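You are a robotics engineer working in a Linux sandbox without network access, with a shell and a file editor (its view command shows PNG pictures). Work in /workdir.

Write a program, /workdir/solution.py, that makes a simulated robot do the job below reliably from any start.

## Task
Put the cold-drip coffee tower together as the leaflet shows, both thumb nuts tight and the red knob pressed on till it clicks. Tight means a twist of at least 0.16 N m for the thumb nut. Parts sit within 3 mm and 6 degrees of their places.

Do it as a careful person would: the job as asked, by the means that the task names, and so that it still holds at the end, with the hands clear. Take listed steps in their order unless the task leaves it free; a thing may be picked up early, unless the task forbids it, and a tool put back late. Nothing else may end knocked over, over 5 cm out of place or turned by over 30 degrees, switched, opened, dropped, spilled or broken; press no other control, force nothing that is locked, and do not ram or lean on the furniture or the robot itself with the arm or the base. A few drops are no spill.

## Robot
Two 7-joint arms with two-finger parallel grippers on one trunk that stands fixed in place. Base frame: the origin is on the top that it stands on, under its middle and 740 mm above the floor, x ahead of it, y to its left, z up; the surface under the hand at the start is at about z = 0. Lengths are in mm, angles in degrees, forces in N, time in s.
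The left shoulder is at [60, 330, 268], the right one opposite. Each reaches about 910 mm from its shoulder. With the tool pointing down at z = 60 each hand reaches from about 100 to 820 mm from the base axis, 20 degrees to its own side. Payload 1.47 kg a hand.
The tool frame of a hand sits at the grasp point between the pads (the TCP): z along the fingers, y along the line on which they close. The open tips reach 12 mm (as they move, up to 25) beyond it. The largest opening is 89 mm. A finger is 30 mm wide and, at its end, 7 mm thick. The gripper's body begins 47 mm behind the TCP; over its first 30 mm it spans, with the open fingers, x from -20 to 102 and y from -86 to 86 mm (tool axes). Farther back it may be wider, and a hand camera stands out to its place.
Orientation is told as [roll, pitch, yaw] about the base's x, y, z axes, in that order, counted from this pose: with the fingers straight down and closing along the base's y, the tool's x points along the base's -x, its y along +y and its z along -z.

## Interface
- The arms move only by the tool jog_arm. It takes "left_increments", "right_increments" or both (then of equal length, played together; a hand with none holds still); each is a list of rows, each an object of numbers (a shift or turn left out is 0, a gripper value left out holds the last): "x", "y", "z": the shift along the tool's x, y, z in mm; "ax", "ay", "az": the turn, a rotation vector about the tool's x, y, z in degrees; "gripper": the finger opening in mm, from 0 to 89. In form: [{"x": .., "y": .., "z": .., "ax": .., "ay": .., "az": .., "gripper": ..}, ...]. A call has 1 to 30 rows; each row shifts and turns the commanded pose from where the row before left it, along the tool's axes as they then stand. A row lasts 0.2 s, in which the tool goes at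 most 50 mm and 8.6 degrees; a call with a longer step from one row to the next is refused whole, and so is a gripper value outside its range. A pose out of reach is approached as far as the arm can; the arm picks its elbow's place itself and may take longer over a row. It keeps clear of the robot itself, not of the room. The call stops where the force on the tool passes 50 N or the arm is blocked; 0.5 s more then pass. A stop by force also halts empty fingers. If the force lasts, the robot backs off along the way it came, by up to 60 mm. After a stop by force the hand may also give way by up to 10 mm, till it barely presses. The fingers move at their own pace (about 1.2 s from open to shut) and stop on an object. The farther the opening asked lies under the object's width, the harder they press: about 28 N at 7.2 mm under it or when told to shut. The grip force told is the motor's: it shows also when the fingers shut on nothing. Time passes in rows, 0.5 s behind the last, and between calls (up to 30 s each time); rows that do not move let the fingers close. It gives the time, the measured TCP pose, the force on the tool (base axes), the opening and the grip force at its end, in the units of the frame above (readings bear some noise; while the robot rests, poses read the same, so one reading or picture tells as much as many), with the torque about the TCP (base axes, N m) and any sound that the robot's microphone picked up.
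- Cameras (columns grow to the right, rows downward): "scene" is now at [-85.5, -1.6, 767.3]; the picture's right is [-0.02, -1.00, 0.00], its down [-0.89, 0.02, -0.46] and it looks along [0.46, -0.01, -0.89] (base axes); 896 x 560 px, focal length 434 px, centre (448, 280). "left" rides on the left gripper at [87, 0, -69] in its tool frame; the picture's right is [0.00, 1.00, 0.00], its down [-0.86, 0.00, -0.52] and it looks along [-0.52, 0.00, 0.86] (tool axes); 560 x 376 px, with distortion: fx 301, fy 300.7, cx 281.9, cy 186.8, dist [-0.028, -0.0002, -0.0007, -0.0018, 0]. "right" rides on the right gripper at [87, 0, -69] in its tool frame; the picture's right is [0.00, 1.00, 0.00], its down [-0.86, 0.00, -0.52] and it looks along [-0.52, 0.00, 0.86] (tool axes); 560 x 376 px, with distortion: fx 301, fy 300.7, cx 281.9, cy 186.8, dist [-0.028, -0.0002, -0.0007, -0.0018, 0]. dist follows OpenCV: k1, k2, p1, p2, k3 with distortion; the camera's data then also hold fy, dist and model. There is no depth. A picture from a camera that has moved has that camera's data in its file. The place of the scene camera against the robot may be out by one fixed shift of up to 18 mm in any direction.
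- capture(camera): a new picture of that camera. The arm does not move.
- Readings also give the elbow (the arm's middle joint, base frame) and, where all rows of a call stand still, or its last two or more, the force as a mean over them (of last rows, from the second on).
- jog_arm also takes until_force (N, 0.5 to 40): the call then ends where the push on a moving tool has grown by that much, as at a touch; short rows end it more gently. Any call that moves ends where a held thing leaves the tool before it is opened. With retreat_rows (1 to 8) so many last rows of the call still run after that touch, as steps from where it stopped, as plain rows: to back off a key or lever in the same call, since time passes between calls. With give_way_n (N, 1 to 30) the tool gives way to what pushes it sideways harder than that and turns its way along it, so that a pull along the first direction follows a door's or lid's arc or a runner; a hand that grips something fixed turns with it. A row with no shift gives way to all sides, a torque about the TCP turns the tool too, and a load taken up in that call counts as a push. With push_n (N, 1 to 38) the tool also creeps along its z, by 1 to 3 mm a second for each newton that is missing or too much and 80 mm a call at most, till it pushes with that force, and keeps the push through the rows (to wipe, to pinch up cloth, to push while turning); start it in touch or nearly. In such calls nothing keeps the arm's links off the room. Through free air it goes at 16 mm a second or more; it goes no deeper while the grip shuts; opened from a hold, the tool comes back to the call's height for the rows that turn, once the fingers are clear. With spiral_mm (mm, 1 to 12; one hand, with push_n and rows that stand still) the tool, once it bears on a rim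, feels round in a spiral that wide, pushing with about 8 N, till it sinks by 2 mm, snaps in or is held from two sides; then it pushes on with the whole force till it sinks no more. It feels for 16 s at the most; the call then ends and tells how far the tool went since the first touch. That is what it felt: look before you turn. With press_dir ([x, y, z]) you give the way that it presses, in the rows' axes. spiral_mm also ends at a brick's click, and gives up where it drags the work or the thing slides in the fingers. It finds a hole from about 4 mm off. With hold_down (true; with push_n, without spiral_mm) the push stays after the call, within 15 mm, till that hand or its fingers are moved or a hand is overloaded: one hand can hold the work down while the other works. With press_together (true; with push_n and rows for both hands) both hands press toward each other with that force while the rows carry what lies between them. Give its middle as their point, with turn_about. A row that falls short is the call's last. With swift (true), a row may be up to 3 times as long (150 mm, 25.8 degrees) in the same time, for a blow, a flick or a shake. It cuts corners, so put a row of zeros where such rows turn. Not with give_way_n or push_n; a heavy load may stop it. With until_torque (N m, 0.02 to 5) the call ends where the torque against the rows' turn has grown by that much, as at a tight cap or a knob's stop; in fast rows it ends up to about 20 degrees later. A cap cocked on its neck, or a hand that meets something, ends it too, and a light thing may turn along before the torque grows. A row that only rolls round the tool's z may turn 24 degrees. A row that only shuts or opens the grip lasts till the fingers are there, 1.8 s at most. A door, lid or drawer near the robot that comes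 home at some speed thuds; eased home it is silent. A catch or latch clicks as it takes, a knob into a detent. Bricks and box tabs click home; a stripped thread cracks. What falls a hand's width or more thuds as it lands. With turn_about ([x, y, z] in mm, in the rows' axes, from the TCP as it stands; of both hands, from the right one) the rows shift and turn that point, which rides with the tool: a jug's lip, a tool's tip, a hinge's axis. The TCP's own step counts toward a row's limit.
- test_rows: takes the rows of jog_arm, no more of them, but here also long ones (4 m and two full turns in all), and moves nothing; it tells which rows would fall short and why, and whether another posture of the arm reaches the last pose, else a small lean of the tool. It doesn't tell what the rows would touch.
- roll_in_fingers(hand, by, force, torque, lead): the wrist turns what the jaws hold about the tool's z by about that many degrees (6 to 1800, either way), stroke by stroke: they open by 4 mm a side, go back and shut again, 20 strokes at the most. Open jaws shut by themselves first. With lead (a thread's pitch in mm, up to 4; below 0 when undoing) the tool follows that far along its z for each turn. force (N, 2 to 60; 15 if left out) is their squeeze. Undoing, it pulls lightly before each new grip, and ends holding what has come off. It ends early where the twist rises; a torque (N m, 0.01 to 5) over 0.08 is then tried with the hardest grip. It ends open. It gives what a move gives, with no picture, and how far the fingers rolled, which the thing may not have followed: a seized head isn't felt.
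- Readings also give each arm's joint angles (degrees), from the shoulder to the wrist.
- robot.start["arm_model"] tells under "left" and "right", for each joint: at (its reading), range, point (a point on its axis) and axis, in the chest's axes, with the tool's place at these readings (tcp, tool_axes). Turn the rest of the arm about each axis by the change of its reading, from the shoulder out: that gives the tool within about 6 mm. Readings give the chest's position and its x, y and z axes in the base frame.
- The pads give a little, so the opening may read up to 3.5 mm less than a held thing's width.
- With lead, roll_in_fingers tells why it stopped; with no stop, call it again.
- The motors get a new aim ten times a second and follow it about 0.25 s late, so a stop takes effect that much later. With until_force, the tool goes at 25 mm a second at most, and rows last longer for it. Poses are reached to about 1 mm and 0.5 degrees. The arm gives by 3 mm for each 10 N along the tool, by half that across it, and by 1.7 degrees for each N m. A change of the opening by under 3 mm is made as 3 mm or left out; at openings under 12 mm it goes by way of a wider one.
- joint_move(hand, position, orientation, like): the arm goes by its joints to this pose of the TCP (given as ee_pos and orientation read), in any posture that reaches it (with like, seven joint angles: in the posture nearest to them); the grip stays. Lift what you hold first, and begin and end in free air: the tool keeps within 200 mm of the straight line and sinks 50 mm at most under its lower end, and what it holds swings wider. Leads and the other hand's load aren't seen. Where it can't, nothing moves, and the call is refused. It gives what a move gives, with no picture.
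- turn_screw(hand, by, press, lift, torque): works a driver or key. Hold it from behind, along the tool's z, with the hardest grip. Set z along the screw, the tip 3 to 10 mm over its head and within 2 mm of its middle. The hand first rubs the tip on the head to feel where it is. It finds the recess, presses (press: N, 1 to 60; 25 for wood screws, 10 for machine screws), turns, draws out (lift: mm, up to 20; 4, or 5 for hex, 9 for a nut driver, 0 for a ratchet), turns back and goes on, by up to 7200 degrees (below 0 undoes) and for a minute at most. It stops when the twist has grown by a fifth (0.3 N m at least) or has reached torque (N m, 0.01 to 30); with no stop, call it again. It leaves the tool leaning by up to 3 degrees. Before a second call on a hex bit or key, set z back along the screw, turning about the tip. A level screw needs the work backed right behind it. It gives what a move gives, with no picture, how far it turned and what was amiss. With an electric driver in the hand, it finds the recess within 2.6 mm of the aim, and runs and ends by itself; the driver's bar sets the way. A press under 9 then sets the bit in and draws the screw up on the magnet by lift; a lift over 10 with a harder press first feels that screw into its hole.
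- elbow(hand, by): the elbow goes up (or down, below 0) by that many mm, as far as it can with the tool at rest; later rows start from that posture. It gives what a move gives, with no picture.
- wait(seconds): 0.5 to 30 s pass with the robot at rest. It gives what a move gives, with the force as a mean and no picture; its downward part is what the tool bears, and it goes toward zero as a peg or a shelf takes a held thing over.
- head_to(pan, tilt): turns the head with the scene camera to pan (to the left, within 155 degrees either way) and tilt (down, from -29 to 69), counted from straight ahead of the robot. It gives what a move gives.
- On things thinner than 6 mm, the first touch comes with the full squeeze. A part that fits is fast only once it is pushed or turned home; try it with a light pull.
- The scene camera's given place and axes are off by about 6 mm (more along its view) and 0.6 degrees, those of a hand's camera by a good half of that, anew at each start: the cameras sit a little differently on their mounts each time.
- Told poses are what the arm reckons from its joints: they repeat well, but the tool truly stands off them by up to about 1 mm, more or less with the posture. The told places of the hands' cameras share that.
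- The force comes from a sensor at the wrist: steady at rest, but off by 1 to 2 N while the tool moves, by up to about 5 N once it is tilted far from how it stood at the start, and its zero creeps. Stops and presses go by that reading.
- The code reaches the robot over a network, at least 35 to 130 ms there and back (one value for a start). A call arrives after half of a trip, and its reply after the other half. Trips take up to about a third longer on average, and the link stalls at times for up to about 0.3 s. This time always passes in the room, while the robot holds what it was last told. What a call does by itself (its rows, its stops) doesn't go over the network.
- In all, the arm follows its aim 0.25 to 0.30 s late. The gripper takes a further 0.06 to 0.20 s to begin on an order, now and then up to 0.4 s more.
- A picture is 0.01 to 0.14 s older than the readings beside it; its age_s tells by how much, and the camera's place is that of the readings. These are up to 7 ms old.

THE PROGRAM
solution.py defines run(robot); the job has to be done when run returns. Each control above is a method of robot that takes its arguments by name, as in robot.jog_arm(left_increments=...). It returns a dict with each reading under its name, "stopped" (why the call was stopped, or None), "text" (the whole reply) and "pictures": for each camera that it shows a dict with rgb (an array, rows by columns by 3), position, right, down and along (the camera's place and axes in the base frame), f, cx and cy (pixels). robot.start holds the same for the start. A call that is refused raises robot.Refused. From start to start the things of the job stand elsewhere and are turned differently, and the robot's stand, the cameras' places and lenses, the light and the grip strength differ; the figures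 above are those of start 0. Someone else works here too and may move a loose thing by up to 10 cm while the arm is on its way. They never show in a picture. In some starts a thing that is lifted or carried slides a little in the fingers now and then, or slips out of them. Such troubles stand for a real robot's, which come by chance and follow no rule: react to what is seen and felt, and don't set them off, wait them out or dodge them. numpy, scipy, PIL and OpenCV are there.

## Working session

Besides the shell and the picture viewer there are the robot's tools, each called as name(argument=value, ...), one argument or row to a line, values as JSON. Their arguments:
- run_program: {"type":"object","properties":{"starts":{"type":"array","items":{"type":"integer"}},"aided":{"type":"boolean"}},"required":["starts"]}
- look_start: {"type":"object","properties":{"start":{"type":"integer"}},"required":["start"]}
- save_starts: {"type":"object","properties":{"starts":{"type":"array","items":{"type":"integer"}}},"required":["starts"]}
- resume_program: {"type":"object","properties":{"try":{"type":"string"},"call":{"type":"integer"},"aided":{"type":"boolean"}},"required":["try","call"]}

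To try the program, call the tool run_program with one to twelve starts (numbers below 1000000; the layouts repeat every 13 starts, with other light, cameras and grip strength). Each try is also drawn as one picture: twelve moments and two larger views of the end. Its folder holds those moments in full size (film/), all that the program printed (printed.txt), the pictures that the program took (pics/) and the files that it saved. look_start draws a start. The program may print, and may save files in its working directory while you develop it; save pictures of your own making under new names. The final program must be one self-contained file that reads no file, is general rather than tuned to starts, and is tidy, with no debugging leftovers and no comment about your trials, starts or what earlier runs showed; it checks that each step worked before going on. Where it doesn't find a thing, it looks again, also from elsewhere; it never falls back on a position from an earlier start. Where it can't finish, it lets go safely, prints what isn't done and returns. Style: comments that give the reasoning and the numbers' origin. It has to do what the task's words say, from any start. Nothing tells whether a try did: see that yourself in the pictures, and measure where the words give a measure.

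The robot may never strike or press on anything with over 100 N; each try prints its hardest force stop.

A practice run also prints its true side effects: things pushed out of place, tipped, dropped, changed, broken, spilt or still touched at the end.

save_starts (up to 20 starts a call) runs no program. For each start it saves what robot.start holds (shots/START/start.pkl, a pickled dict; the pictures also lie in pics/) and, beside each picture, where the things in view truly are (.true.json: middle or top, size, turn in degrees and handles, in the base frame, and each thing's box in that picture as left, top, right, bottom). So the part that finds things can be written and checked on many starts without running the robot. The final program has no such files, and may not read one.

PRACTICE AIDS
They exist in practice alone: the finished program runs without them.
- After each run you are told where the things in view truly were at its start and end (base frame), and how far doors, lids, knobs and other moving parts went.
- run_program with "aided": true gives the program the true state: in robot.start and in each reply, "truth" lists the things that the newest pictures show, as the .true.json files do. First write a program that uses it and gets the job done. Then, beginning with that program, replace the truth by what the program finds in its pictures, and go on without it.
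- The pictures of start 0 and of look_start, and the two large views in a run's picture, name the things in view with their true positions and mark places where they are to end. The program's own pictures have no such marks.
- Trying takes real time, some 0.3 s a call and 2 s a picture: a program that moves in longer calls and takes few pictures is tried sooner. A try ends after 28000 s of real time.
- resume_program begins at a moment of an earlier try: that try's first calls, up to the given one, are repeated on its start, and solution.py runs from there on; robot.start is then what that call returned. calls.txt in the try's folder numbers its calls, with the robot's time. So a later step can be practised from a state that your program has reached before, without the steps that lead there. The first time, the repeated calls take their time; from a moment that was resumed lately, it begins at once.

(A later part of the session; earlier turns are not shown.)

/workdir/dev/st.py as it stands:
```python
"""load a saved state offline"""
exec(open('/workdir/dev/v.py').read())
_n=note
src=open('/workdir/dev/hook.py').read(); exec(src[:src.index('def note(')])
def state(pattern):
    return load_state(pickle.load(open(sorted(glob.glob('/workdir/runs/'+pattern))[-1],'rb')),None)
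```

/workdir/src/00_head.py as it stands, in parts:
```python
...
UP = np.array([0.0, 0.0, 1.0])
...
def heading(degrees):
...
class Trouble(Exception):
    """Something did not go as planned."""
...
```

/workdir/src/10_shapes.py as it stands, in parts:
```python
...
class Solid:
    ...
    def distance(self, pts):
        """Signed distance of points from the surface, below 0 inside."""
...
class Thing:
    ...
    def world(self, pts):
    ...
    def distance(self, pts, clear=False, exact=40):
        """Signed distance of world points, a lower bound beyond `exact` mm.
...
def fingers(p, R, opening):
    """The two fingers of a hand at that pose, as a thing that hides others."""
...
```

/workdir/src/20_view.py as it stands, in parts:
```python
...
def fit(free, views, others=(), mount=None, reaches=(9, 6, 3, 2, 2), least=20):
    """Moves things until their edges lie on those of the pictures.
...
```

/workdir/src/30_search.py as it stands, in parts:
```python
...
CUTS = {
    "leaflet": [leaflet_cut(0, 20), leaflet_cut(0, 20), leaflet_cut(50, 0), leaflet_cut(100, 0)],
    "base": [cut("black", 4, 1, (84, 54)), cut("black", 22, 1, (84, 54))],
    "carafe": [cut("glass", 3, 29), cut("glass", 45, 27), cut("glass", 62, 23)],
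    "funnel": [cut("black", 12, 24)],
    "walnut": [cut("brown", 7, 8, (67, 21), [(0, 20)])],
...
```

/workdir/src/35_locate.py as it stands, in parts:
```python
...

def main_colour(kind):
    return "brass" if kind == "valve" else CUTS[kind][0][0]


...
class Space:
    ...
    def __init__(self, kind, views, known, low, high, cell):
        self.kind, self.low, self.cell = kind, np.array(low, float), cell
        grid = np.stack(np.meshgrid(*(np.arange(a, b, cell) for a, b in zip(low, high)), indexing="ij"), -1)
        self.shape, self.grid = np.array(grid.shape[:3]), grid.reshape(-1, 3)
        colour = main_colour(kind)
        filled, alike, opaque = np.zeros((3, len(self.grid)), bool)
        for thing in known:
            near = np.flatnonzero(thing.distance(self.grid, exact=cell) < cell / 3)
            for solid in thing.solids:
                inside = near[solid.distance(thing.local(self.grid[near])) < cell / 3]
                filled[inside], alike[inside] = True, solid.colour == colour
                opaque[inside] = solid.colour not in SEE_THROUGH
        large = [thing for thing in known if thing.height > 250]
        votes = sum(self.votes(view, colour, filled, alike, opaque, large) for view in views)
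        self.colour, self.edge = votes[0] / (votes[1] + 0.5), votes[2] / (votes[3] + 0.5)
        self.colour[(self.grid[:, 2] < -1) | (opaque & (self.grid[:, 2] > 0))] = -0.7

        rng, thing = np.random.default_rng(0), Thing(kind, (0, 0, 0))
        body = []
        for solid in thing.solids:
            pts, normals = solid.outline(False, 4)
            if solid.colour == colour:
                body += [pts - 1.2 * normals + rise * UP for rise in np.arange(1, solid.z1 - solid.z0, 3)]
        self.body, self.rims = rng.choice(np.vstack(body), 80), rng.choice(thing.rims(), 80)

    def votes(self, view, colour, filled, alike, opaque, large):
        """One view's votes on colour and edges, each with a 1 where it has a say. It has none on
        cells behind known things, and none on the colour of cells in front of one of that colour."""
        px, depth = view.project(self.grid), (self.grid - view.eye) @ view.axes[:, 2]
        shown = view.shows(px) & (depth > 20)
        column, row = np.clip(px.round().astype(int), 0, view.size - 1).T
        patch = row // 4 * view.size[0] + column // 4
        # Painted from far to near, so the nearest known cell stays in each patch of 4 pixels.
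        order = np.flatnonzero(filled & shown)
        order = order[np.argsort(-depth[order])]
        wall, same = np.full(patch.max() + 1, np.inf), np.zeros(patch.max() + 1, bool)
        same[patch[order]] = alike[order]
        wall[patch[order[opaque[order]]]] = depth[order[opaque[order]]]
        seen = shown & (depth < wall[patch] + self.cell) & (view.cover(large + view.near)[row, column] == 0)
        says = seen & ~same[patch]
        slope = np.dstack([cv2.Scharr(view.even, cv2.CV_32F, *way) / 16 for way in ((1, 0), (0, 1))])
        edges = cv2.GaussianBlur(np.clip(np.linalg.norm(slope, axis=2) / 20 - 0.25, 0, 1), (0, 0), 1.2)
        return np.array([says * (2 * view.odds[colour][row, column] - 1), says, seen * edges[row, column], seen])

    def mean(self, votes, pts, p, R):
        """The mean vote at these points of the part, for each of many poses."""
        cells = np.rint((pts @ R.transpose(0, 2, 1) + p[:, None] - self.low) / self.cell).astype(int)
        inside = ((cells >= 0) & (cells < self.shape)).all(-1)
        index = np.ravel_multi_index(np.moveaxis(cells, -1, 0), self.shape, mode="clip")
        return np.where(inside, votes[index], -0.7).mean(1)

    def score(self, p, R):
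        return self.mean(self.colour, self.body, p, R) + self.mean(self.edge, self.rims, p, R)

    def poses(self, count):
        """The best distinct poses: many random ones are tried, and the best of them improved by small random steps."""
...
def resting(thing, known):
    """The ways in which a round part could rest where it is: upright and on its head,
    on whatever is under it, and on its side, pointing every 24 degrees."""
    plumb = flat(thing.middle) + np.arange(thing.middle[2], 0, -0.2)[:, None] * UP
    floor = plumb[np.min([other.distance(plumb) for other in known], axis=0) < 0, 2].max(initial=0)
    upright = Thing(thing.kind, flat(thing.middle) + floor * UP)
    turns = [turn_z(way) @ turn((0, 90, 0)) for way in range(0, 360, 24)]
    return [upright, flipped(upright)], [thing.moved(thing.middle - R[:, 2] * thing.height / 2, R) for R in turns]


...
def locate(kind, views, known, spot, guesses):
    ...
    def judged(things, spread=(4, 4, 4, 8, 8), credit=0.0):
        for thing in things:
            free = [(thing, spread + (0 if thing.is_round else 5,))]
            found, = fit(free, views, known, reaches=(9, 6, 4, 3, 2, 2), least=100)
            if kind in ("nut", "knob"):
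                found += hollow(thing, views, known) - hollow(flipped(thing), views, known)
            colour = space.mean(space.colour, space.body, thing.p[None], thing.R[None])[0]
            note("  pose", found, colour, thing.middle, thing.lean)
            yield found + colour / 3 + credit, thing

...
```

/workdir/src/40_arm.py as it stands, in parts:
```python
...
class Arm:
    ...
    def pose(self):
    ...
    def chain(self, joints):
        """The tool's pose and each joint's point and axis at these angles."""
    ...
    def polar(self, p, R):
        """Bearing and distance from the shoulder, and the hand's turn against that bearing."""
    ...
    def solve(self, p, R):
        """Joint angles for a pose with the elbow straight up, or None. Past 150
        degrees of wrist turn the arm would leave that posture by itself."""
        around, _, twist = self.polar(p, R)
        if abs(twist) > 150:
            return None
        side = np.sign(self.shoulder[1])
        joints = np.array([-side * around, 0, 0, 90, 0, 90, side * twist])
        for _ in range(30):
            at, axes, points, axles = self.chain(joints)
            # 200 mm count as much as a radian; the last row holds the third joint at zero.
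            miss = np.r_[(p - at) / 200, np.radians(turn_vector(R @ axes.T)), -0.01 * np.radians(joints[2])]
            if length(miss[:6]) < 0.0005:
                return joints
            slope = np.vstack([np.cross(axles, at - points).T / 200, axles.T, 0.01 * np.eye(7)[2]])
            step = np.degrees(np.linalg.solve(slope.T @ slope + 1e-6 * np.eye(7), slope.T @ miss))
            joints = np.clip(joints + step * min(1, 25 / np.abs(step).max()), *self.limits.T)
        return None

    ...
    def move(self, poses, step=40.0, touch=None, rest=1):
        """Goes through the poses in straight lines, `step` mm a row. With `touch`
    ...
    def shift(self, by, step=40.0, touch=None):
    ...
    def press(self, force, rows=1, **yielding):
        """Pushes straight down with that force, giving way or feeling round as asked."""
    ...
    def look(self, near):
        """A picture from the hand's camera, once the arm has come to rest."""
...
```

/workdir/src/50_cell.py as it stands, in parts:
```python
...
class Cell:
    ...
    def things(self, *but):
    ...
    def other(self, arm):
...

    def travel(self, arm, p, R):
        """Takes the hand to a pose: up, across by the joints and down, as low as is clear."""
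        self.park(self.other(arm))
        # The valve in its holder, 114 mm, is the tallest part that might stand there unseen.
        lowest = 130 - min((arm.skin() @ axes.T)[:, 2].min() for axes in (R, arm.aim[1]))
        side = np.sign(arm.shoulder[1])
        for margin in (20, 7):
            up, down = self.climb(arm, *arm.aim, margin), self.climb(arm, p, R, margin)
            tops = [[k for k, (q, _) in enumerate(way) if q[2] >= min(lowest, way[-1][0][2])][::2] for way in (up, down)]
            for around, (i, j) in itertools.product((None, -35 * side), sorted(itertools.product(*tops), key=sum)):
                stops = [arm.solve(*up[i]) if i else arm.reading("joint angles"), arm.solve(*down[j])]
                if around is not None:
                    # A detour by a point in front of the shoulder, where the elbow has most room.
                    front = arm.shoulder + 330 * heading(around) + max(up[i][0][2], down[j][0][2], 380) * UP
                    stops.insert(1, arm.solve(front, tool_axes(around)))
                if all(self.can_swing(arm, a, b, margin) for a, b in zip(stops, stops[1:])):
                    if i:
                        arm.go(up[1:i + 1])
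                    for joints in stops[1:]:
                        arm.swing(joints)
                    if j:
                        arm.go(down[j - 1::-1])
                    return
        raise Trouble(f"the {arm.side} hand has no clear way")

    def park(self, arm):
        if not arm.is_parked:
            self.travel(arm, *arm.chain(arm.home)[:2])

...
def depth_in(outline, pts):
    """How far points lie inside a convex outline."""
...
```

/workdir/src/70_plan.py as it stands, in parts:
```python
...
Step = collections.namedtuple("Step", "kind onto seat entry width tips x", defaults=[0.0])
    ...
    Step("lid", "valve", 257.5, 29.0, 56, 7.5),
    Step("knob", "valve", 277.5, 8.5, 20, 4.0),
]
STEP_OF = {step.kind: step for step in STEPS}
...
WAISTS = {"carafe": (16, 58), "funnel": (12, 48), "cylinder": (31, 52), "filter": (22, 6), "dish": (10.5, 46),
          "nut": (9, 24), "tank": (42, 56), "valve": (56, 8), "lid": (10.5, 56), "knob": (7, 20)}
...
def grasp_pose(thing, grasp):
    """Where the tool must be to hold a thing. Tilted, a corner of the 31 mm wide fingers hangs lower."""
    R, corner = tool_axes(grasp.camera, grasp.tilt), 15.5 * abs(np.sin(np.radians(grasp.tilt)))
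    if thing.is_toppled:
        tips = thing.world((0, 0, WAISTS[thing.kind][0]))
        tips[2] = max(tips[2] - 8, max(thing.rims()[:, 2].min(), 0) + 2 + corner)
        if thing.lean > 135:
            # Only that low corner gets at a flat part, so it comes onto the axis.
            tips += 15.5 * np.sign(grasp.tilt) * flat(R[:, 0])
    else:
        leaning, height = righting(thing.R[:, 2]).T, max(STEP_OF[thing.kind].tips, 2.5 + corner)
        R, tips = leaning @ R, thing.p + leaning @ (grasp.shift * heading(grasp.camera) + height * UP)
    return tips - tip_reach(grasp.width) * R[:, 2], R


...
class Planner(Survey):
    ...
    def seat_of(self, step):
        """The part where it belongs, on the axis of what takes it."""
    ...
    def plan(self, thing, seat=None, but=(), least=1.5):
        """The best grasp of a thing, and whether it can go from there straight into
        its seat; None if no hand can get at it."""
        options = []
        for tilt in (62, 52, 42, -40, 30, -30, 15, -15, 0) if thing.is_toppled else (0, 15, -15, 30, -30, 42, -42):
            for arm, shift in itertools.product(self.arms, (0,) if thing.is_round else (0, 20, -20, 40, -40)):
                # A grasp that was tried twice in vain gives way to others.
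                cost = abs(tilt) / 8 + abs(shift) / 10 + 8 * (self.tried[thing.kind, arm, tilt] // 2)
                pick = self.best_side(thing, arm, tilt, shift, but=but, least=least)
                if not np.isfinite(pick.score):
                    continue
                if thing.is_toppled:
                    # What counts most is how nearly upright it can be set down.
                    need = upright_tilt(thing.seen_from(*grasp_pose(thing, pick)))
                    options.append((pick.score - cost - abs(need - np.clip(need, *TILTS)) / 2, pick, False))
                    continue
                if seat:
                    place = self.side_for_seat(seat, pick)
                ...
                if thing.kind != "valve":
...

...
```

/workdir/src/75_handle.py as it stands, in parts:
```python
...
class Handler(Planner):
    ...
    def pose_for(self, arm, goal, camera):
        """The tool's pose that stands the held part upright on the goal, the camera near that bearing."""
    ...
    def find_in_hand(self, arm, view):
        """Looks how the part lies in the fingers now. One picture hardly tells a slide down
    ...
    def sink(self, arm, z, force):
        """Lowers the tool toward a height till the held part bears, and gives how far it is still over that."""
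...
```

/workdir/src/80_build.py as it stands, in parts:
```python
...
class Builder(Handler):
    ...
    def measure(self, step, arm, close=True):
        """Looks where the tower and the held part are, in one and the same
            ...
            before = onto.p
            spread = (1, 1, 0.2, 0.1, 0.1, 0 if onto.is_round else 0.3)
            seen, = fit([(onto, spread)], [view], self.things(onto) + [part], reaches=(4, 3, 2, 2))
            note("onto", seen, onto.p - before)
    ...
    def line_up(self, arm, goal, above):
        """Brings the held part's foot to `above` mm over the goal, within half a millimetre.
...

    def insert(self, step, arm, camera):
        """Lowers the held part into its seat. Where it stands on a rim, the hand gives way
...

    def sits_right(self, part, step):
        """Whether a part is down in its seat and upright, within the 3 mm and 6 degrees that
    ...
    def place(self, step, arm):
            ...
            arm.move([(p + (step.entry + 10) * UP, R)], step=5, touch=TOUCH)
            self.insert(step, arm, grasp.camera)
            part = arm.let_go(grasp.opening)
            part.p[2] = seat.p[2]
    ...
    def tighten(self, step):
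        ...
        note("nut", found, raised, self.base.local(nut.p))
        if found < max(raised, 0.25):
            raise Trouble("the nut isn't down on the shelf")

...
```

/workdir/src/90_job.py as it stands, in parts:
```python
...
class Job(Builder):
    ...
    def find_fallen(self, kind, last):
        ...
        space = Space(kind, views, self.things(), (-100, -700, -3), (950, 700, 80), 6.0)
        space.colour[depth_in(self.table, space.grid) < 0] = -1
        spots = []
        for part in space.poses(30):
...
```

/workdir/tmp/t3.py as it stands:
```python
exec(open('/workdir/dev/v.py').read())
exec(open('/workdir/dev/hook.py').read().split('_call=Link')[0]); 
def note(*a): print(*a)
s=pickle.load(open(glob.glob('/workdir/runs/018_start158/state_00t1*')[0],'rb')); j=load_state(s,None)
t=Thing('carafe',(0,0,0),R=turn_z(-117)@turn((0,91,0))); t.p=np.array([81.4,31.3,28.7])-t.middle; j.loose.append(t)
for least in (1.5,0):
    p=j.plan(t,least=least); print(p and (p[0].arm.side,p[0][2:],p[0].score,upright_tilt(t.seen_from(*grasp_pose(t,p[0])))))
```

```bash
cd /workdir; cat > tmp/ed.py <<'E'
def sub(f,a,b,n=1):
    s=open('/workdir/src/'+f).read(); assert s.count(a)==n,(f,a,s.count(a)); open('/workdir/src/'+f,'w').write(s.replace(a,b))
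E
cat > tmp/e1.py <<'E'
exec(open('/workdir/tmp/ed.py').read())
# 1 knob
sub('70_plan.py','''    Step("knob", "valve", 277.5, 8.5, 20, 4.0),
''','''    # The valve's pin is too thin to go by; the lid's hole holds it to 0.7 mm.
    Step("knob", "lid", 277.5, 8.5, 20, 4.0),
''')
sub('80_build.py','''            spread = (1, 1, 0.2, 0.1, 0.1, 0 if onto.is_round else 0.3)
            seen, = fit([(onto, spread)], [view], self.things(onto) + [part], reaches=(4, 3, 2, 2))''',
'''            spread = (1.5, 1.5, 0.2, 0.1, 0.1, 0 if onto.is_round else 0.3)
            seen, = fit([(onto, spread)], [view], self.things(onto) + [part], reaches=(7, 5, 3, 2, 2))''')
s=open('/workdir/src/80_build.py').read()
a=s.index('    def insert('); b=s.index('    def sits_right(')
s=s[:a]+'''    def aim_at_seat(self, step, arm, camera, above, aside=0.0):
        """Measures anew and lines the held part up over its seat, `aside` mm toward the camera."""
        self.measure(step, arm)
        goal = self.seat_of(step)
        goal.p += aside * heading(camera)
        p, R = self.pose_for(arm, goal, camera)
        arm.move([(p + above * UP, R)], rest=2)
        self.line_up(arm, goal, above)

    def lower(self, step, arm, force):
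        """Lowers the held part till it bears with that force, and gives how far it is still over its seat."""
        return self.sink(arm, step.seat - (arm.pose[1] @ arm.held.p)[2], force)

    def insert(self, step, arm, camera):
        """Lowers the held part into its seat. Where it stands on a rim, the hand gives way
        to the chamfers, then feels round for the hole, then lifts it and looks again."""
        # A shelf rubs on both posts, and its chamfers have to shove the arm aside.
        force, above, before = 7 if arm.held.is_round else 12, step.entry + 4, np.inf
        for attempt in range(4):
            self.aim_at_seat(step, arm, camera, above)
            left = self.lower(step, arm, force)
            # Giving way lets the wrist turn too, which would jam a shelf on its posts.
            if left > 2 and arm.held.is_round:
                arm.press(10, rows=20, give_way_n=1)
                left = self.lower(step, arm, force)
            if left > 2:
                self.find_in_hand(arm, self.look(arm))
                left = self.lower(step, arm, force)
            if left > max(2, min(8, step.entry - 3)):
                arm.press(7, spiral_mm=3 + attempt)
                left = self.lower(step, arm, force)
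            # Well inside, or no deeper on the third try: it may be home and have slid in the fingers.
            if left < 2 or left < 8 and (left < step.entry - 8 or attempt > 1 and abs(left - before) < 1):
                return
            above, before = min(left + 6, step.entry + 4), left
            arm.shift(7 * UP)
        raise Trouble(f"the {step.kind} doesn't go into its seat")

    def slip_on(self, step, arm, camera):
        """Lowers the knob over its pin. A push on its rim would tip it in the fingers, so it is
        lifted and tried a little nearer or farther, which is what the camera judges least well."""
        for aside in (0, 1.2, -1.2, 0, 2.4, -2.4):
            self.aim_at_seat(step, arm, camera, step.entry + 4, aside)
            left = self.lower(step, arm, 5)
            if abs(left) < 2.5:
                return
            arm.shift((step.entry + 10 - left) * UP, step=10)
        raise Trouble("the knob doesn't go over its pin")

'''+s[b:]
open('/workdir/src/80_build.py','w').write(s)
sub('80_build.py','''            self.insert(step, arm, grasp.camera)
''','''            (self.slip_on if step.kind == "knob" else self.insert)(step, arm, grasp.camera)
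''')
# 2 nut
sub('80_build.py','''        if found < max(raised, 0.25):
            raise''','''        # One that stopped early may be cross-threaded, or was part of the way down already.
        if stroke < 6 and found <= raised:
            raise''')
# 4 ways
sub('40_arm.py','''        """Joint angles for a pose with the elbow straight up, or None. Past 150
        degrees of wrist turn the arm would leave that posture by itself."""
        around, _, twist = self.polar(p, R)
        if abs(twist) > 150:''','''        """Joint angles for a pose with the elbow straight up, or None. Past 150 degrees of wrist turn
        the arm would leave that posture by itself; far behind the shoulder it has no room to turn back."""
        around, _, twist = self.polar(p, R)
        if abs(twist) > 150 or abs(around) > 115:''')
sub('50_cell.py','def travel(self, arm, p, R):','def travel(self, arm, p, R, margins=(20, 7)):')
sub('50_cell.py','for margin in (20, 7):','for margin in margins:')
sub('50_cell.py','self.travel(arm, *arm.chain(arm.home)[:2])','self.travel(arm, *arm.chain(arm.home)[:2], margins=(20, 7, 2))')
sub('90_job.py','''        space.colour[depth_in(self.table, space.grid) < 0] = -1
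''','''        # Off the table and round the arms' white flanges there is nothing to be had.
        flanges = np.min([thing.distance(space.grid) for thing in self.fixed[1:]], axis=0)
        space.colour[(depth_in(self.table, space.grid) < 0) | (flanges < 35)] = -1
''')
# 3 filter, support
sub('35_locate.py','''        for thing in known:
            near = np.flatnonzero(thing.distance(self.grid, exact=cell) < cell / 3)
''','''        large = [thing for thing in known if thing.height > 250]
        self.afloat = self.grid[:, 2].copy()  # how far each cell is from anything to rest on
        for thing in known:
            gaps = thing.distance(self.grid, exact=cell)
            if thing not in large:
                self.afloat = np.minimum(self.afloat, gaps)
            near = np.flatnonzero(gaps < cell / 3)
''')
sub('35_locate.py','''        large = [thing for thing in known if thing.height > 250]
        votes =''','''        votes =''')
sub('35_locate.py','''        return np.array([says * (2 * view.odds[colour][row, column] - 1), says, seen * edges[row, column], seen])''',
'''        # On its side the steel filter mirrors the table, and takes on the pale tint of glass.
        odds = view.odds[colour] + (self.kind == "filter") * view.odds["glass"]
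        return np.array([says * (2 * odds[row, column] - 1), says, seen * edges[row, column], seen])''')
sub('35_locate.py','''    def mean(self, votes, pts, p, R):
        """The mean vote at these points of the part, for each of many poses."""
''','''    def at(self, values, pts, p, R, outside=-0.7):
        """The cells' values at these points of the part, for each of many poses."""
''')
sub('35_locate.py','''        return np.where(inside, votes[index], -0.7).mean(1)''','''        return np.where(inside, values[index], outside)''')
sub('35_locate.py','''        return self.mean(self.colour, self.body, p, R) + self.mean(self.edge, self.rims, p, R)''',
'''        afloat = np.clip(self.at(self.afloat, self.rims, p, R, 100).min(1) - 8, 0, 30) / 30
        return self.at(self.colour, self.body, p, R).mean(1) + self.at(self.edge, self.rims, p, R).mean(1) - afloat''')
sub('35_locate.py','''colour = space.mean(space.colour, space.body, thing.p[None], thing.R[None])[0]''','''colour = space.at(space.colour, space.body, thing.p[None], thing.R[None]).mean()''')
# 5 shifts
sub('70_plan.py','''        tips = thing.world((0, 0, WAISTS[thing.kind][0]))
''','''        tips = thing.world((0, 0, WAISTS[thing.kind][0])) + grasp.shift * heading(grasp.camera)
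''')
sub('70_plan.py','''        options = []
        for tilt in (62,''','''        options = []
        # In a tight corner a round part may sit at the pads' edge.
        shifts = (0, 20, -20, 40, -40) if not thing.is_round else (0,) if least else (0, 10, -10)
        for tilt in (62,''')
sub('70_plan.py','''itertools.product(self.arms, (0,) if thing.is_round else (0, 20, -20, 40, -40)):''','''itertools.product(self.arms, shifts):''')
E
python3 tmp/e1.py; (python3 dev/t_locs.py $(seq 0 2 80) > tmp/l1.txt 2>&1 &) ; cat > tmp/t2.py <<'E'
exec(open('/workdir/dev/st.py').read())
for pat,kind in (('019_start174/state_12t3*','knob'),('018_start161/state_0*t*','nut')):
    j=state(pat); t=min([t for t in j.loose if t.kind==kind],key=lambda t:t.stands); print(t.middle,t.lean,[(x.kind,x.p,round(x.yaw)) for x in j.things() if x.kind=='leaflet'])
    t0=time.time(); r=j.plan(t,None,least=0.0); print(r and (r[0].score,r[0].arm.side,r[0][2:]),time.time()-t0)
E
python3 tmp/t2.py
```

```text
[539.85 250.15   8.39] 91.87921358244047 [('leaflet', array([660. , 152.5,   0. ]), -82)]
None 11.576810359954834
[365.36 150.44  32.01] 176.81208712804334 [('leaflet', array([660. , 142.5,   0. ]), -82)]
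(1.110621189679492, 'right', (62, -10, 24, np.float64(160.0), 44)) 269.9326343536377
```

```bash
cd /workdir; cat > tmp/t2.py <<'E'
exec(open('/workdir/dev/st.py').read())
for pat,kind in (('019_start174/state_12t2*','knob'),):
    j=state(pat); t=min([t for t in j.loose if t.kind==kind],key=lambda t:t.stands); print(t.middle,t.lean)
    t0=time.time(); r=j.plan(t,None,least=0.0); print(r and (r[0].score,r[0].arm.side,r[0][2:]),time.time()-t0)
E
python3 tmp/t2.py; S=2 N=2 RAW=1 python3 dev/show.py 019_start174:229 019_start174:230 019_start174:231 019_start174:232
```

```text
[540.06 250.17   8.31] 179.99801966305537
(-1.6388810016209785, 'left', (15, 10, 20, np.float64(210.0), 40)) 98.20444297790527
```

View /workdir/tmp/a.png

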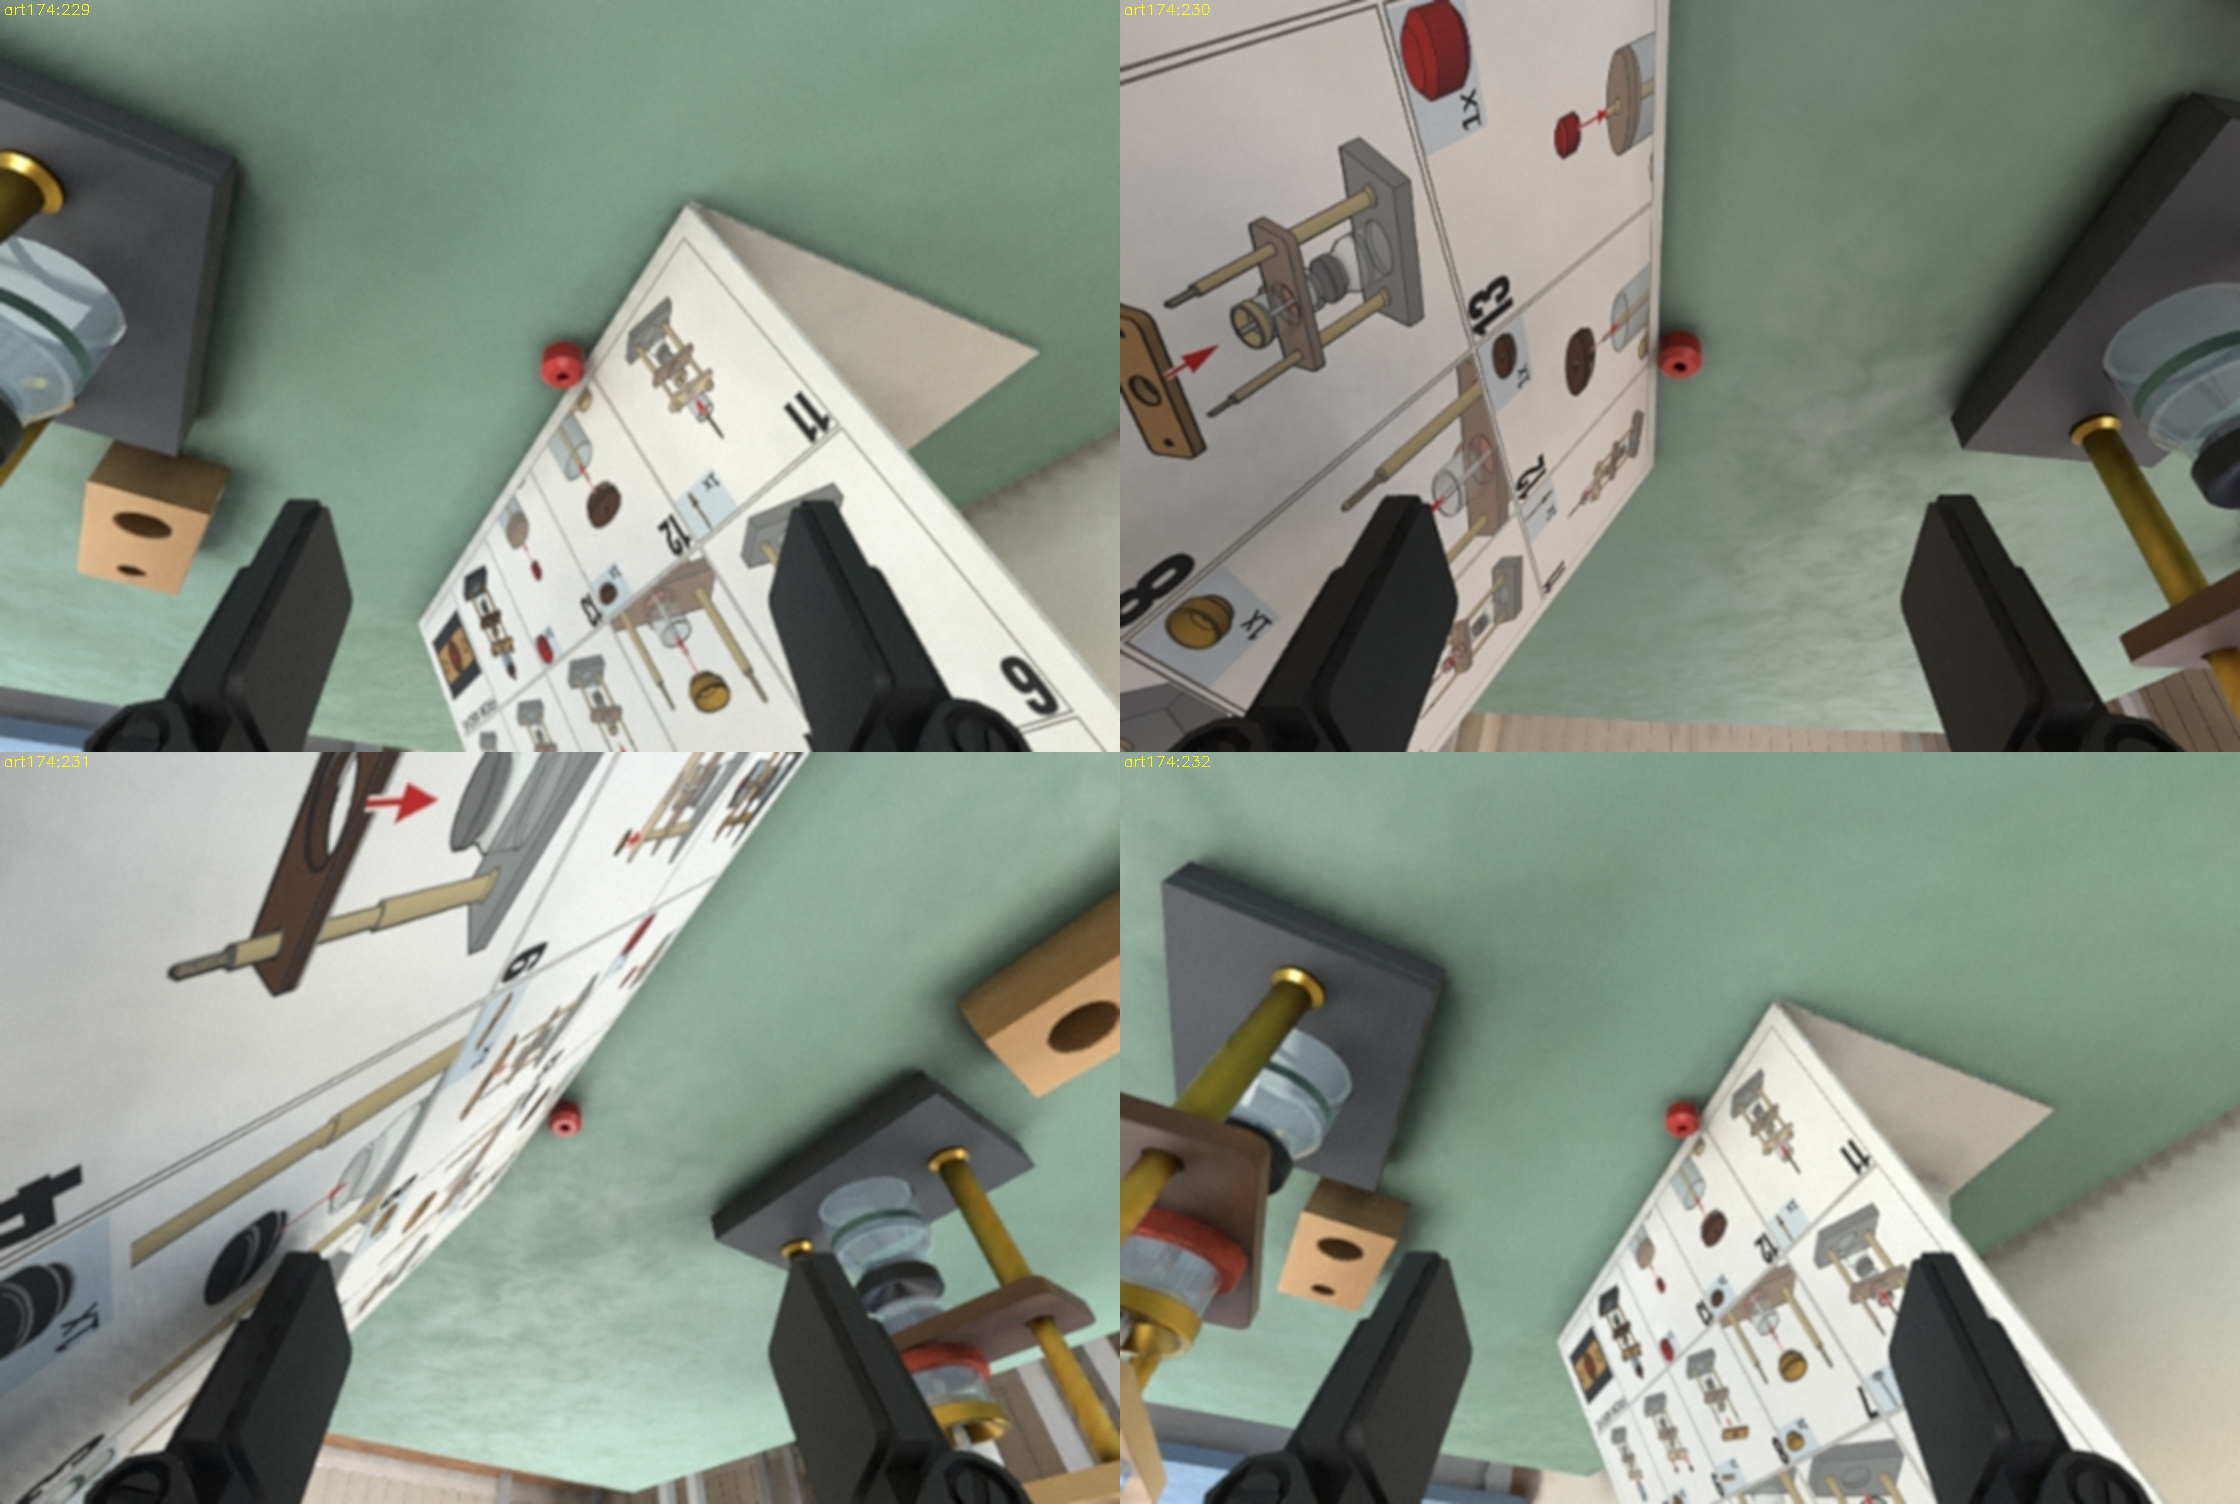

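```bash
cd /workdir; python3 dev/t_locs.py $(seq 1 2 80) > tmp/l2.txt 2>&1 & sleep 540; cat /workdir/tmp/l1.txt /workdir/tmp/l2.txt | sort -n | tr -s ' '
```

```text
0 156 33 funnel 0.99 [312.73 -88.59 8.38] lean 0 az 53 | true ([312.0, -89.0, 9.0], 0, -104.0) 16s
1 156 41 cylinder 0.63 [230.36 235.95 26.08] lean 81 az -159 | true ([231.0, 236.0, 25.0], 80, 98.0) 44s
2 156 50 cylinder 0.57 [249.13 239.19 25.32] lean 80 az -119 | true ([250.0, 239.0, 25.0], 80, 137.0) 40s
3 156 66 carafe 0.54 [247.52 278.75 32.6 ] lean 1 az 13 | true ([248.0, 279.0, 31.0], 0, 151.0) 69s
4 156 75 filter 0.35 [57. 14.42 36.53] lean 51 az 122 | true ([104.0, 59.0, 30.0], 65, 135.0) 15s
5 158 31 carafe 0.19 [259.4 -16.65 139.77] lean 72 az -45 | true ([82.0, 29.0, 29.0], 90, 153.0) 142s
6 158 50 carafe 0.54 [81.34 31.31 28.68] lean 91 az -117 | true ([82.0, 32.0, 28.0], 90, 154.0) 69s
7 161 91 nut 0.92 [365.1 150.26 32.91] lean 164 az 3 | true ([365.0, 150.0, 32.0], 180, 49.0) 26s
8 161 96 nut 1.10 [365.27 150.17 32.16] lean 178 az 109 | true ([365.0, 150.0, 32.0], 180, 49.0) 21s
9 161 107 nut 1.09 [147.55 232.92 8.89] lean 0 az 16 | true ([147.0, 233.0, 9.0], 0, -125.0) 14s
10 161 118 nut 0.98 [366.32 149.6 33.16] lean 45 az 168 | true ([365.0, 150.0, 32.0], 180, 49.0) 17s
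11 161 123 nut 1.11 [365.44 150.36 32.11] lean 179 az 38 | true ([365.0, 150.0, 32.0], 180, 49.0) 27s
12 161 134 nut 1.08 [147.78 232.86 8.89] lean 0 az -54 | true ([147.0, 233.0, 9.0], 0, -125.0) 15s
13 161 145 nut 1.02 [364.92 149.69 31.42] lean 47 az 105 | true ([365.0, 150.0, 32.0], 180, 49.0) 17s
14 161 150 nut 1.06 [365.56 149.98 32.61] lean 179 az -21 | true ([365.0, 150.0, 32.0], 180, 49.0) 19s
15 165 33 lid 0.83 [ 603.22 -194.09 7.1 ] lean 0 az 32 | true ([602.0, -194.0, 8.0], 0, -159.0) 17s
16 169 30 carafe 0.67 [300.26 219.47 31.93] lean 0 az -55 | true ([300.0, 219.0, 31.0], 0, 26.0) 74s
17 169 49 walnut 1.01 [361.48 278.04 5.09] lean 0 az -154 | true ([361.0, 278.0, 5.0], 0, 134.0) 9s
18 169 69 filter 0.78 [445.38 223.34 9.49] lean 103 az 29 | true ([445.0, 223.0, 10.0], 102, 112.0) 17s
19 171 32 carafe 0.64 [290.27 -49.91 48.52] lean 0 az 28 | true ([290.0, -50.0, 47.0], 0, 60.0) 102s
20 171 41 funnel 1.00 [292.59 -53.32 85.37] lean 19 az 136 | true ([293.0, -53.0, 85.0], 17, 159.0) 23s
21 171 60 walnut 1.04 [289.78 -50.49 123.11] lean 180 az -136 | true ([291.0, -50.0, 123.0], 0, 102.0) 13s
22 171 69 cylinder 0.75 [298.34 -55.82 147.18] lean 34 az -32 | true ([299.0, -55.0, 147.0], 34, 19.0) 75s
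23 171 88 filter 0.58 [271.57 -48.49 46.24] lean 36 az 137 | true ([291.0, -48.0, 138.0], 0, -177.0) 18s
24 171 97 dish 0.97 [281.55 -53.97 171.31] lean 50 az -147 | true ([282.0, -54.0, 171.0], 50, 56.0) 32s
26 171 112 dish 0.94 [414.47 143.71 7.49] lean 0 az 91 | true ([415.0, 145.0, 8.0], 0, 114.0) 17s
28 174 80 nut 0.48 [320.3 189.87 172.51] lean 4 az -45 | true ([440.0, 30.0, 12.0], 90, -113.0) 19s
30 174 94 nut 1.32 [247.73 -0.3 12.21] lean 90 az -80 | true ([248.0, -1.0, 12.0], 90, 12.0) 15s
32 174 115 nut 1.14 [198.65 -69.5 12.01] lean 91 az -86 | true ([199.0, -70.0, 12.0], 90, 5.0) 12s
34 174 146 nut 1.10 [249.53 -31.17 8.75] lean 3 az 132 | true ([249.0, -31.0, 9.0], 0, 110.0) 14s
36 174 180 valve 0.47 [339.73 189.67 229.26] lean 0 az -71 | true ([340.0, 190.0, 232.0], 0, -76.0) 28s
38 174 198 knob 0.38 [322.65 188.84 134.38] lean 0 az -78 | true None 17s
40 174 220 knob 1.04 [539.92 250.11 8.6 ] lean 91 az 144 | true None 21s
42 174 244 knob 1.07 [539.98 250.13 8.24] lean 180 az 55 | true None 18s
44 174 268 knob 1.11 [539.97 249.92 8.19] lean 180 az 87 | true None 19s
46 178 65 cylinder 0.58 [426.33 77.49 25.35] lean 80 az 124 | true ([426.0, 78.0, 25.0], 80, -151.0) 75s
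48 178 105 dish 0.72 [430.78 60.12 7.57] lean 0 az 114 | true ([430.0, 60.0, 8.0], 0, -31.0) 31s
50 178 154 nut 1.07 [275.61 55.7 221.1 ] lean 1 az 112 | true ([276.0, 56.0, 221.0], 0, -124.0) 21s
52 178 182 tank 0.75 [430.78 89.49 39.22] lean 0 az 28 | true ([431.0, 90.0, 39.0], 0, -177.0) 63s
54 178 227 lid 0.88 [424.92 11.06 7.29] lean 177 az 46 | true ([425.0, 12.0, 8.0], 180, 106.0) 31s
56 178 243 lid 0.90 [419.49 120.65 7.16] lean 0 az -139 | true ([419.0, 121.0, 8.0], 0, -65.0) 35s
58 178 262 knob 1.30 [ 479.12 -113.35 8.11] lean 0 az 36 | true ([479.0, -113.0, 8.0], 0, 38.0) 16s
60 178 277 knob 1.29 [395.38 22.54 10.21] lean 89 az 141 | true ([395.0, 23.0, 10.0], 85, 47.0) 26s
62 178 304 knob 1.35 [429.97 -1.2 8.05] lean 0 az -77 | true ([430.0, -1.0, 8.0], 0, 178.0) 27s
```

```bash
cd /workdir; pkill -f t_locs; cat > tmp/e2.py <<'E'
exec(open('/workdir/tmp/ed.py').read())
sub('35_locate.py','''def main_colour(kind):
    return "brass" if kind == "valve" else CUTS[kind][0][0]
''','''def main_colours(kind):
    """On its side the steel filter mirrors the table, and takes on the pale tint of glass."""
    return {"valve": ["brass"], "filter": ["white", "glass"]}.get(kind) or [CUTS[kind][0][0]]
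''')
sub('35_locate.py','colour = main_colour(kind)','colours = main_colours(kind)')
sub('35_locate.py','True, solid.colour == colour','True, solid.colour in colours')
sub('35_locate.py','self.votes(view, colour, filled','self.votes(view, colours, filled')
sub('35_locate.py','def votes(self, view, colour, filled','def votes(self, view, colours, filled')
sub('35_locate.py','if solid.colour == colour:','if solid.colour in colours:')
sub('35_locate.py','''        # On its side the steel filter mirrors the table, and takes on the pale tint of glass.
        odds = view.odds[colour] + (self.kind == "filter") * view.odds["glass"]
''','''        odds = sum(view.odds[colour] for colour in colours)
''')
sub('35_locate.py','''np.min([other.distance(plumb) for other in known], axis=0) < 0''','''np.min([t.distance(plumb) for t in known if t.kind != "leaflet"], axis=0) < 0''')
E
python3 tmp/e2.py; grep "located filter" runs/019_start171/log.txt; (V=1 python3 dev/t_locs.py 10 13 > tmp/l1.txt 2>&1 &); python3 dev/t_locs.py 4 18 23 40; cat tmp/l1.txt | tr -s ' ' | awk '$3>0.85 || $1!="pose"' | cut -c1-100
```

```text
815 #88 located filter [290.17 -49.66 155.07] 4 0.6391725 [290.69 -48.01 138.43] 0.69
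4 156 75 filter 0.35 [57.   14.42 36.53] lean 51 az 122 | true ([104.0, 59.0, 30.0], 65, 135.0) 17s
18 169 69 filter 0.78 [445.37 223.37   9.49] lean 103 az 29 | true ([445.0, 223.0, 10.0], 102, 112.0) 18s
23 171 88 filter 0.45 [281.01 -36.36 100.52] lean 160 az 126 | true ([291.0, -48.0, 138.0], 0, -177.0) 14s
40 174 220 knob 1.04 [539.92 250.11   8.6 ] lean 91 az 144 | true None 13s
10 161 118 nut 0.98 [366.32 149.6 33.16] lean 45 az 168 | true ([365.0, 150.0, 32.0], 180, 49.0) 16s
13 161 145 nut 1.02 [364.92 149.69 31.42] lean 47 az 105 | true ([365.0, 150.0, 32.0], 180, 49.0) 19
```

```bash
cd /workdir; (V=1 python3 dev/t_locs.py 40 > tmp/l2.txt 2>&1 &);  V=1 python3 dev/t_locs.py 10 | tr -s ' ' | cut -c1-90 | head -9; sleep 3; head -9 tmp/l2.txt | tr -s ' '; grep -B26 "75 located filter" runs/018_start156/log.txt | tail -3;  S=2 N=2 RAW=1 python3 dev/show.py 018_start156:72 018_start156:73 018_start156:74 018_start156:75
```

```text
 pose 0.4 0.73 [365.99 149.83 31.41] 16.79
 pose 0.39 0.67 [365.93 149.88 32.69] 91.99
 pose 0.73 0.74 [366.32 149.6 33.16] 45.47
 pose 0.62 0.65 [365.17 149.84 33.12] 164.25
 pose 0.4 0.66 [364.6 151.16 32.89] 87.98
 pose 0.63 0.62 [365.09 149.95 33.63] 134.1
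 pose 0.38 0.64 [365.9 150.37 31.27] 0.0
 pose 0.68 0.53 [364.89 149.84 31.27] 180.0
 pose 0.33 0.7 [364.85 150.18 33.02] 88.69
 pose 0.74 0.47 [539.58 249.76 8.65] 90.07
 pose 0.62 0.53 [540.18 250.17 8.83] 79.17
 pose 0.53 0.43 [539.75 249.6 9.28] 11.31
 pose 0.72 0.36 [539.71 249.9 8.59] 90.46
 pose 0.62 0.51 [540.01 250.19 8.86] 100.6
 pose 0.83 0.2 [539.78 249.54 9.15] 167.94
 pose 0.62 0.33 [540.02 250.18 8.33] 0.0
 pose 0.91 0.21 [540.06 250.19 8.31] 180.0
 pose 0.6 0.54 [540.03 250.22 8.72] 88.05
681 #75   pose 0.14 0.03976097 [75.36  3.82 48.15] 144.88
681 #75   pose 0.17 -0.008171131 [77.99  6.66 38.74] 159.95
681 #75 located filter [159.65  90.37  20.  ] 5 0.63117063 [103.44  58.67  31.08] 64.89
```

```bash
cd /workdir; cat > tmp/e3.py <<'E'
exec(open('/workdir/tmp/ed.py').read())
sub('35_locate.py','''        large = [thing for thing in known if thing.height > 250]
''','''        # The leaflet and the robot are known too roughly for more than blanking them out.
        large = [thing for thing in known if thing.height > 250]
''')
sub('35_locate.py','''        for thing in known:
            gaps = thing.distance(self.grid, exact=cell)
            if thing not in large:
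                self.afloat = np.minimum(self.afloat, gaps)
''','''        for thing in (t for t in known if t not in large):
            gaps = thing.distance(self.grid, exact=cell)
            self.afloat = np.minimum(self.afloat, gaps)
''')
E
python3 tmp/e3.py; (python3 dev/t_locs.py 40 41 42 43 > tmp/l2.txt 2>&1 &); V=1 python3 dev/t_locs.py 4 | tr -s ' ' | sed -n '1,8p;$p'; S=1 N=3 python3 dev/show.py 018_start156:71 018_start156:72 018_start156:73 018_start156:74 018_start156:75; sleep 30; cat tmp/l2.txt
```

```text
 pose 0.22 0.28 [53.79 32.42 44.15] 46.04
 pose 0.32 0.1 [ 72. -13.3 33.34] 111.34
 pose 0.19 0.27 [55.74 15.61 37.74] 48.7
 pose 0.14 0.25 [57.69 30.83 36.59] 142.81
 pose 0.22 0.34 [ 73.95 -21.17 28.56] 61.26
 pose 0.17 -0.05 [59.43 12.14 40.1 ] 114.51
 pose 0.15 -0.12 [ 69.34 -12.02 36.01] 0.01
 pose 0.17 -0.05 [69.75 -7.67 35.98] 179.98
4 156 75 filter 0.35 [ 72. -13.3 33.34] lean 111 az -148 | true ([104.0, 59.0, 30.0], 65, 135.0) 23s
40 174 220 knob 1.08 [540.04 250.17   8.3 ] lean 180 az 89 | true None 18s
41 174 232 knob 1.16 [539.85 249.98   8.19] lean 180 az 72 | true None 14s
42 174 244 knob 1.10 [539.96 250.15   8.24] lean 180 az 49 | true None 13s
```

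View /workdir/tmp/a.png

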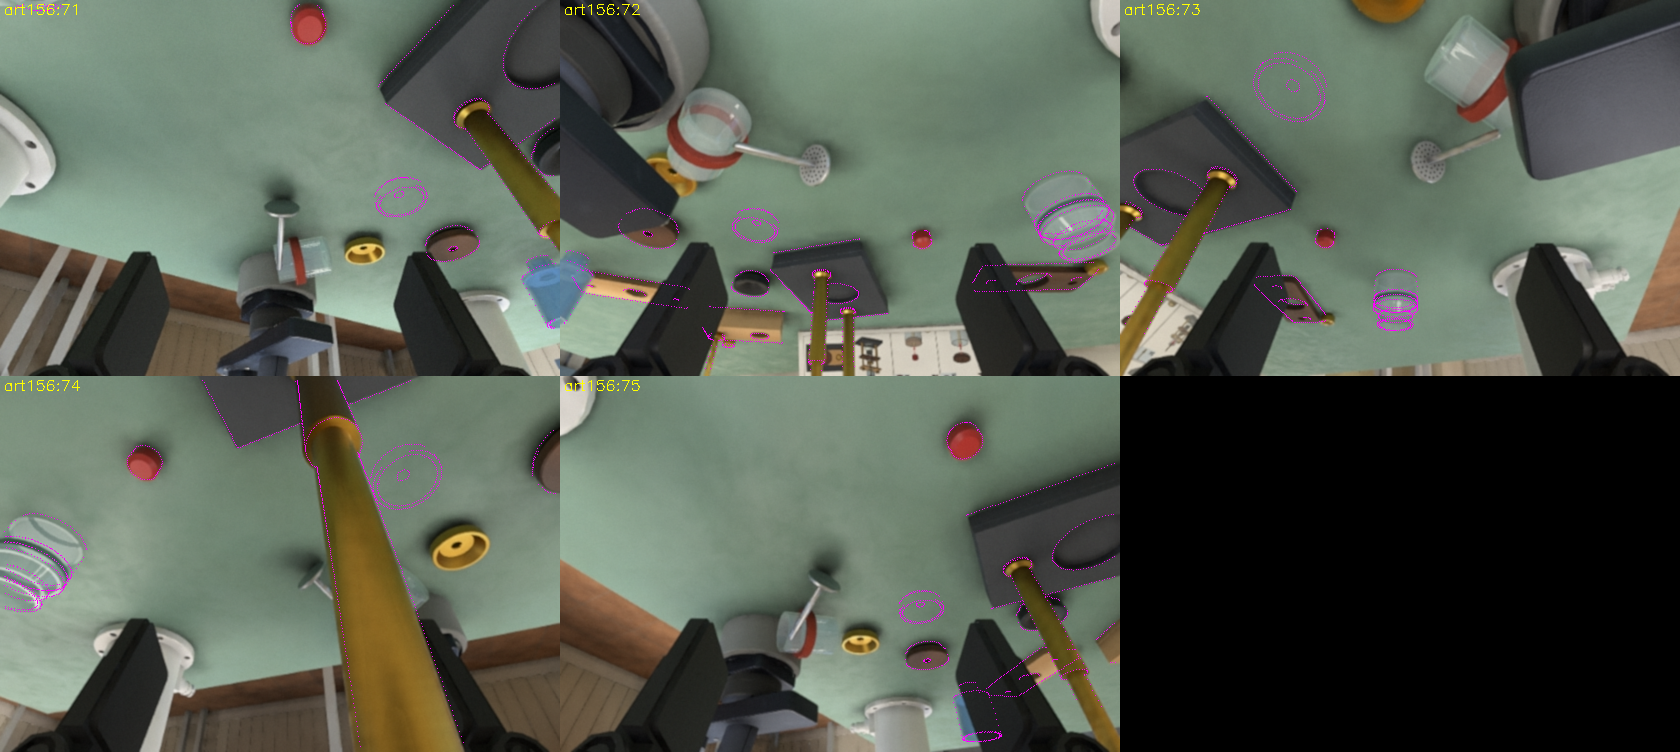

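```bash
cd /workdir; sed -e 's/^V=os/main_colours=lambda kind:["brass"] if kind=="valve" else [CUTS[kind][0][0]]\nV=os/' dev/t_locs.py > tmp/t3.py; python3 tmp/t3.py 4 18 23
```

```text
4 156 75 filter 0.66 [103.3   58.96  31.12] lean 65 az -151 | true ([104.0, 59.0, 30.0], 65, 135.0) 16s
18 169 69 filter 0.59 [445.46 223.4    9.46] lean 103 az 29 | true ([445.0, 223.0, 10.0], 102, 112.0) 14s
23 171 88 filter 0.43 [272.69 -52.52  42.69] lean 148 az -25 | true ([291.0, -48.0, 138.0], 0, -177.0) 12s
```

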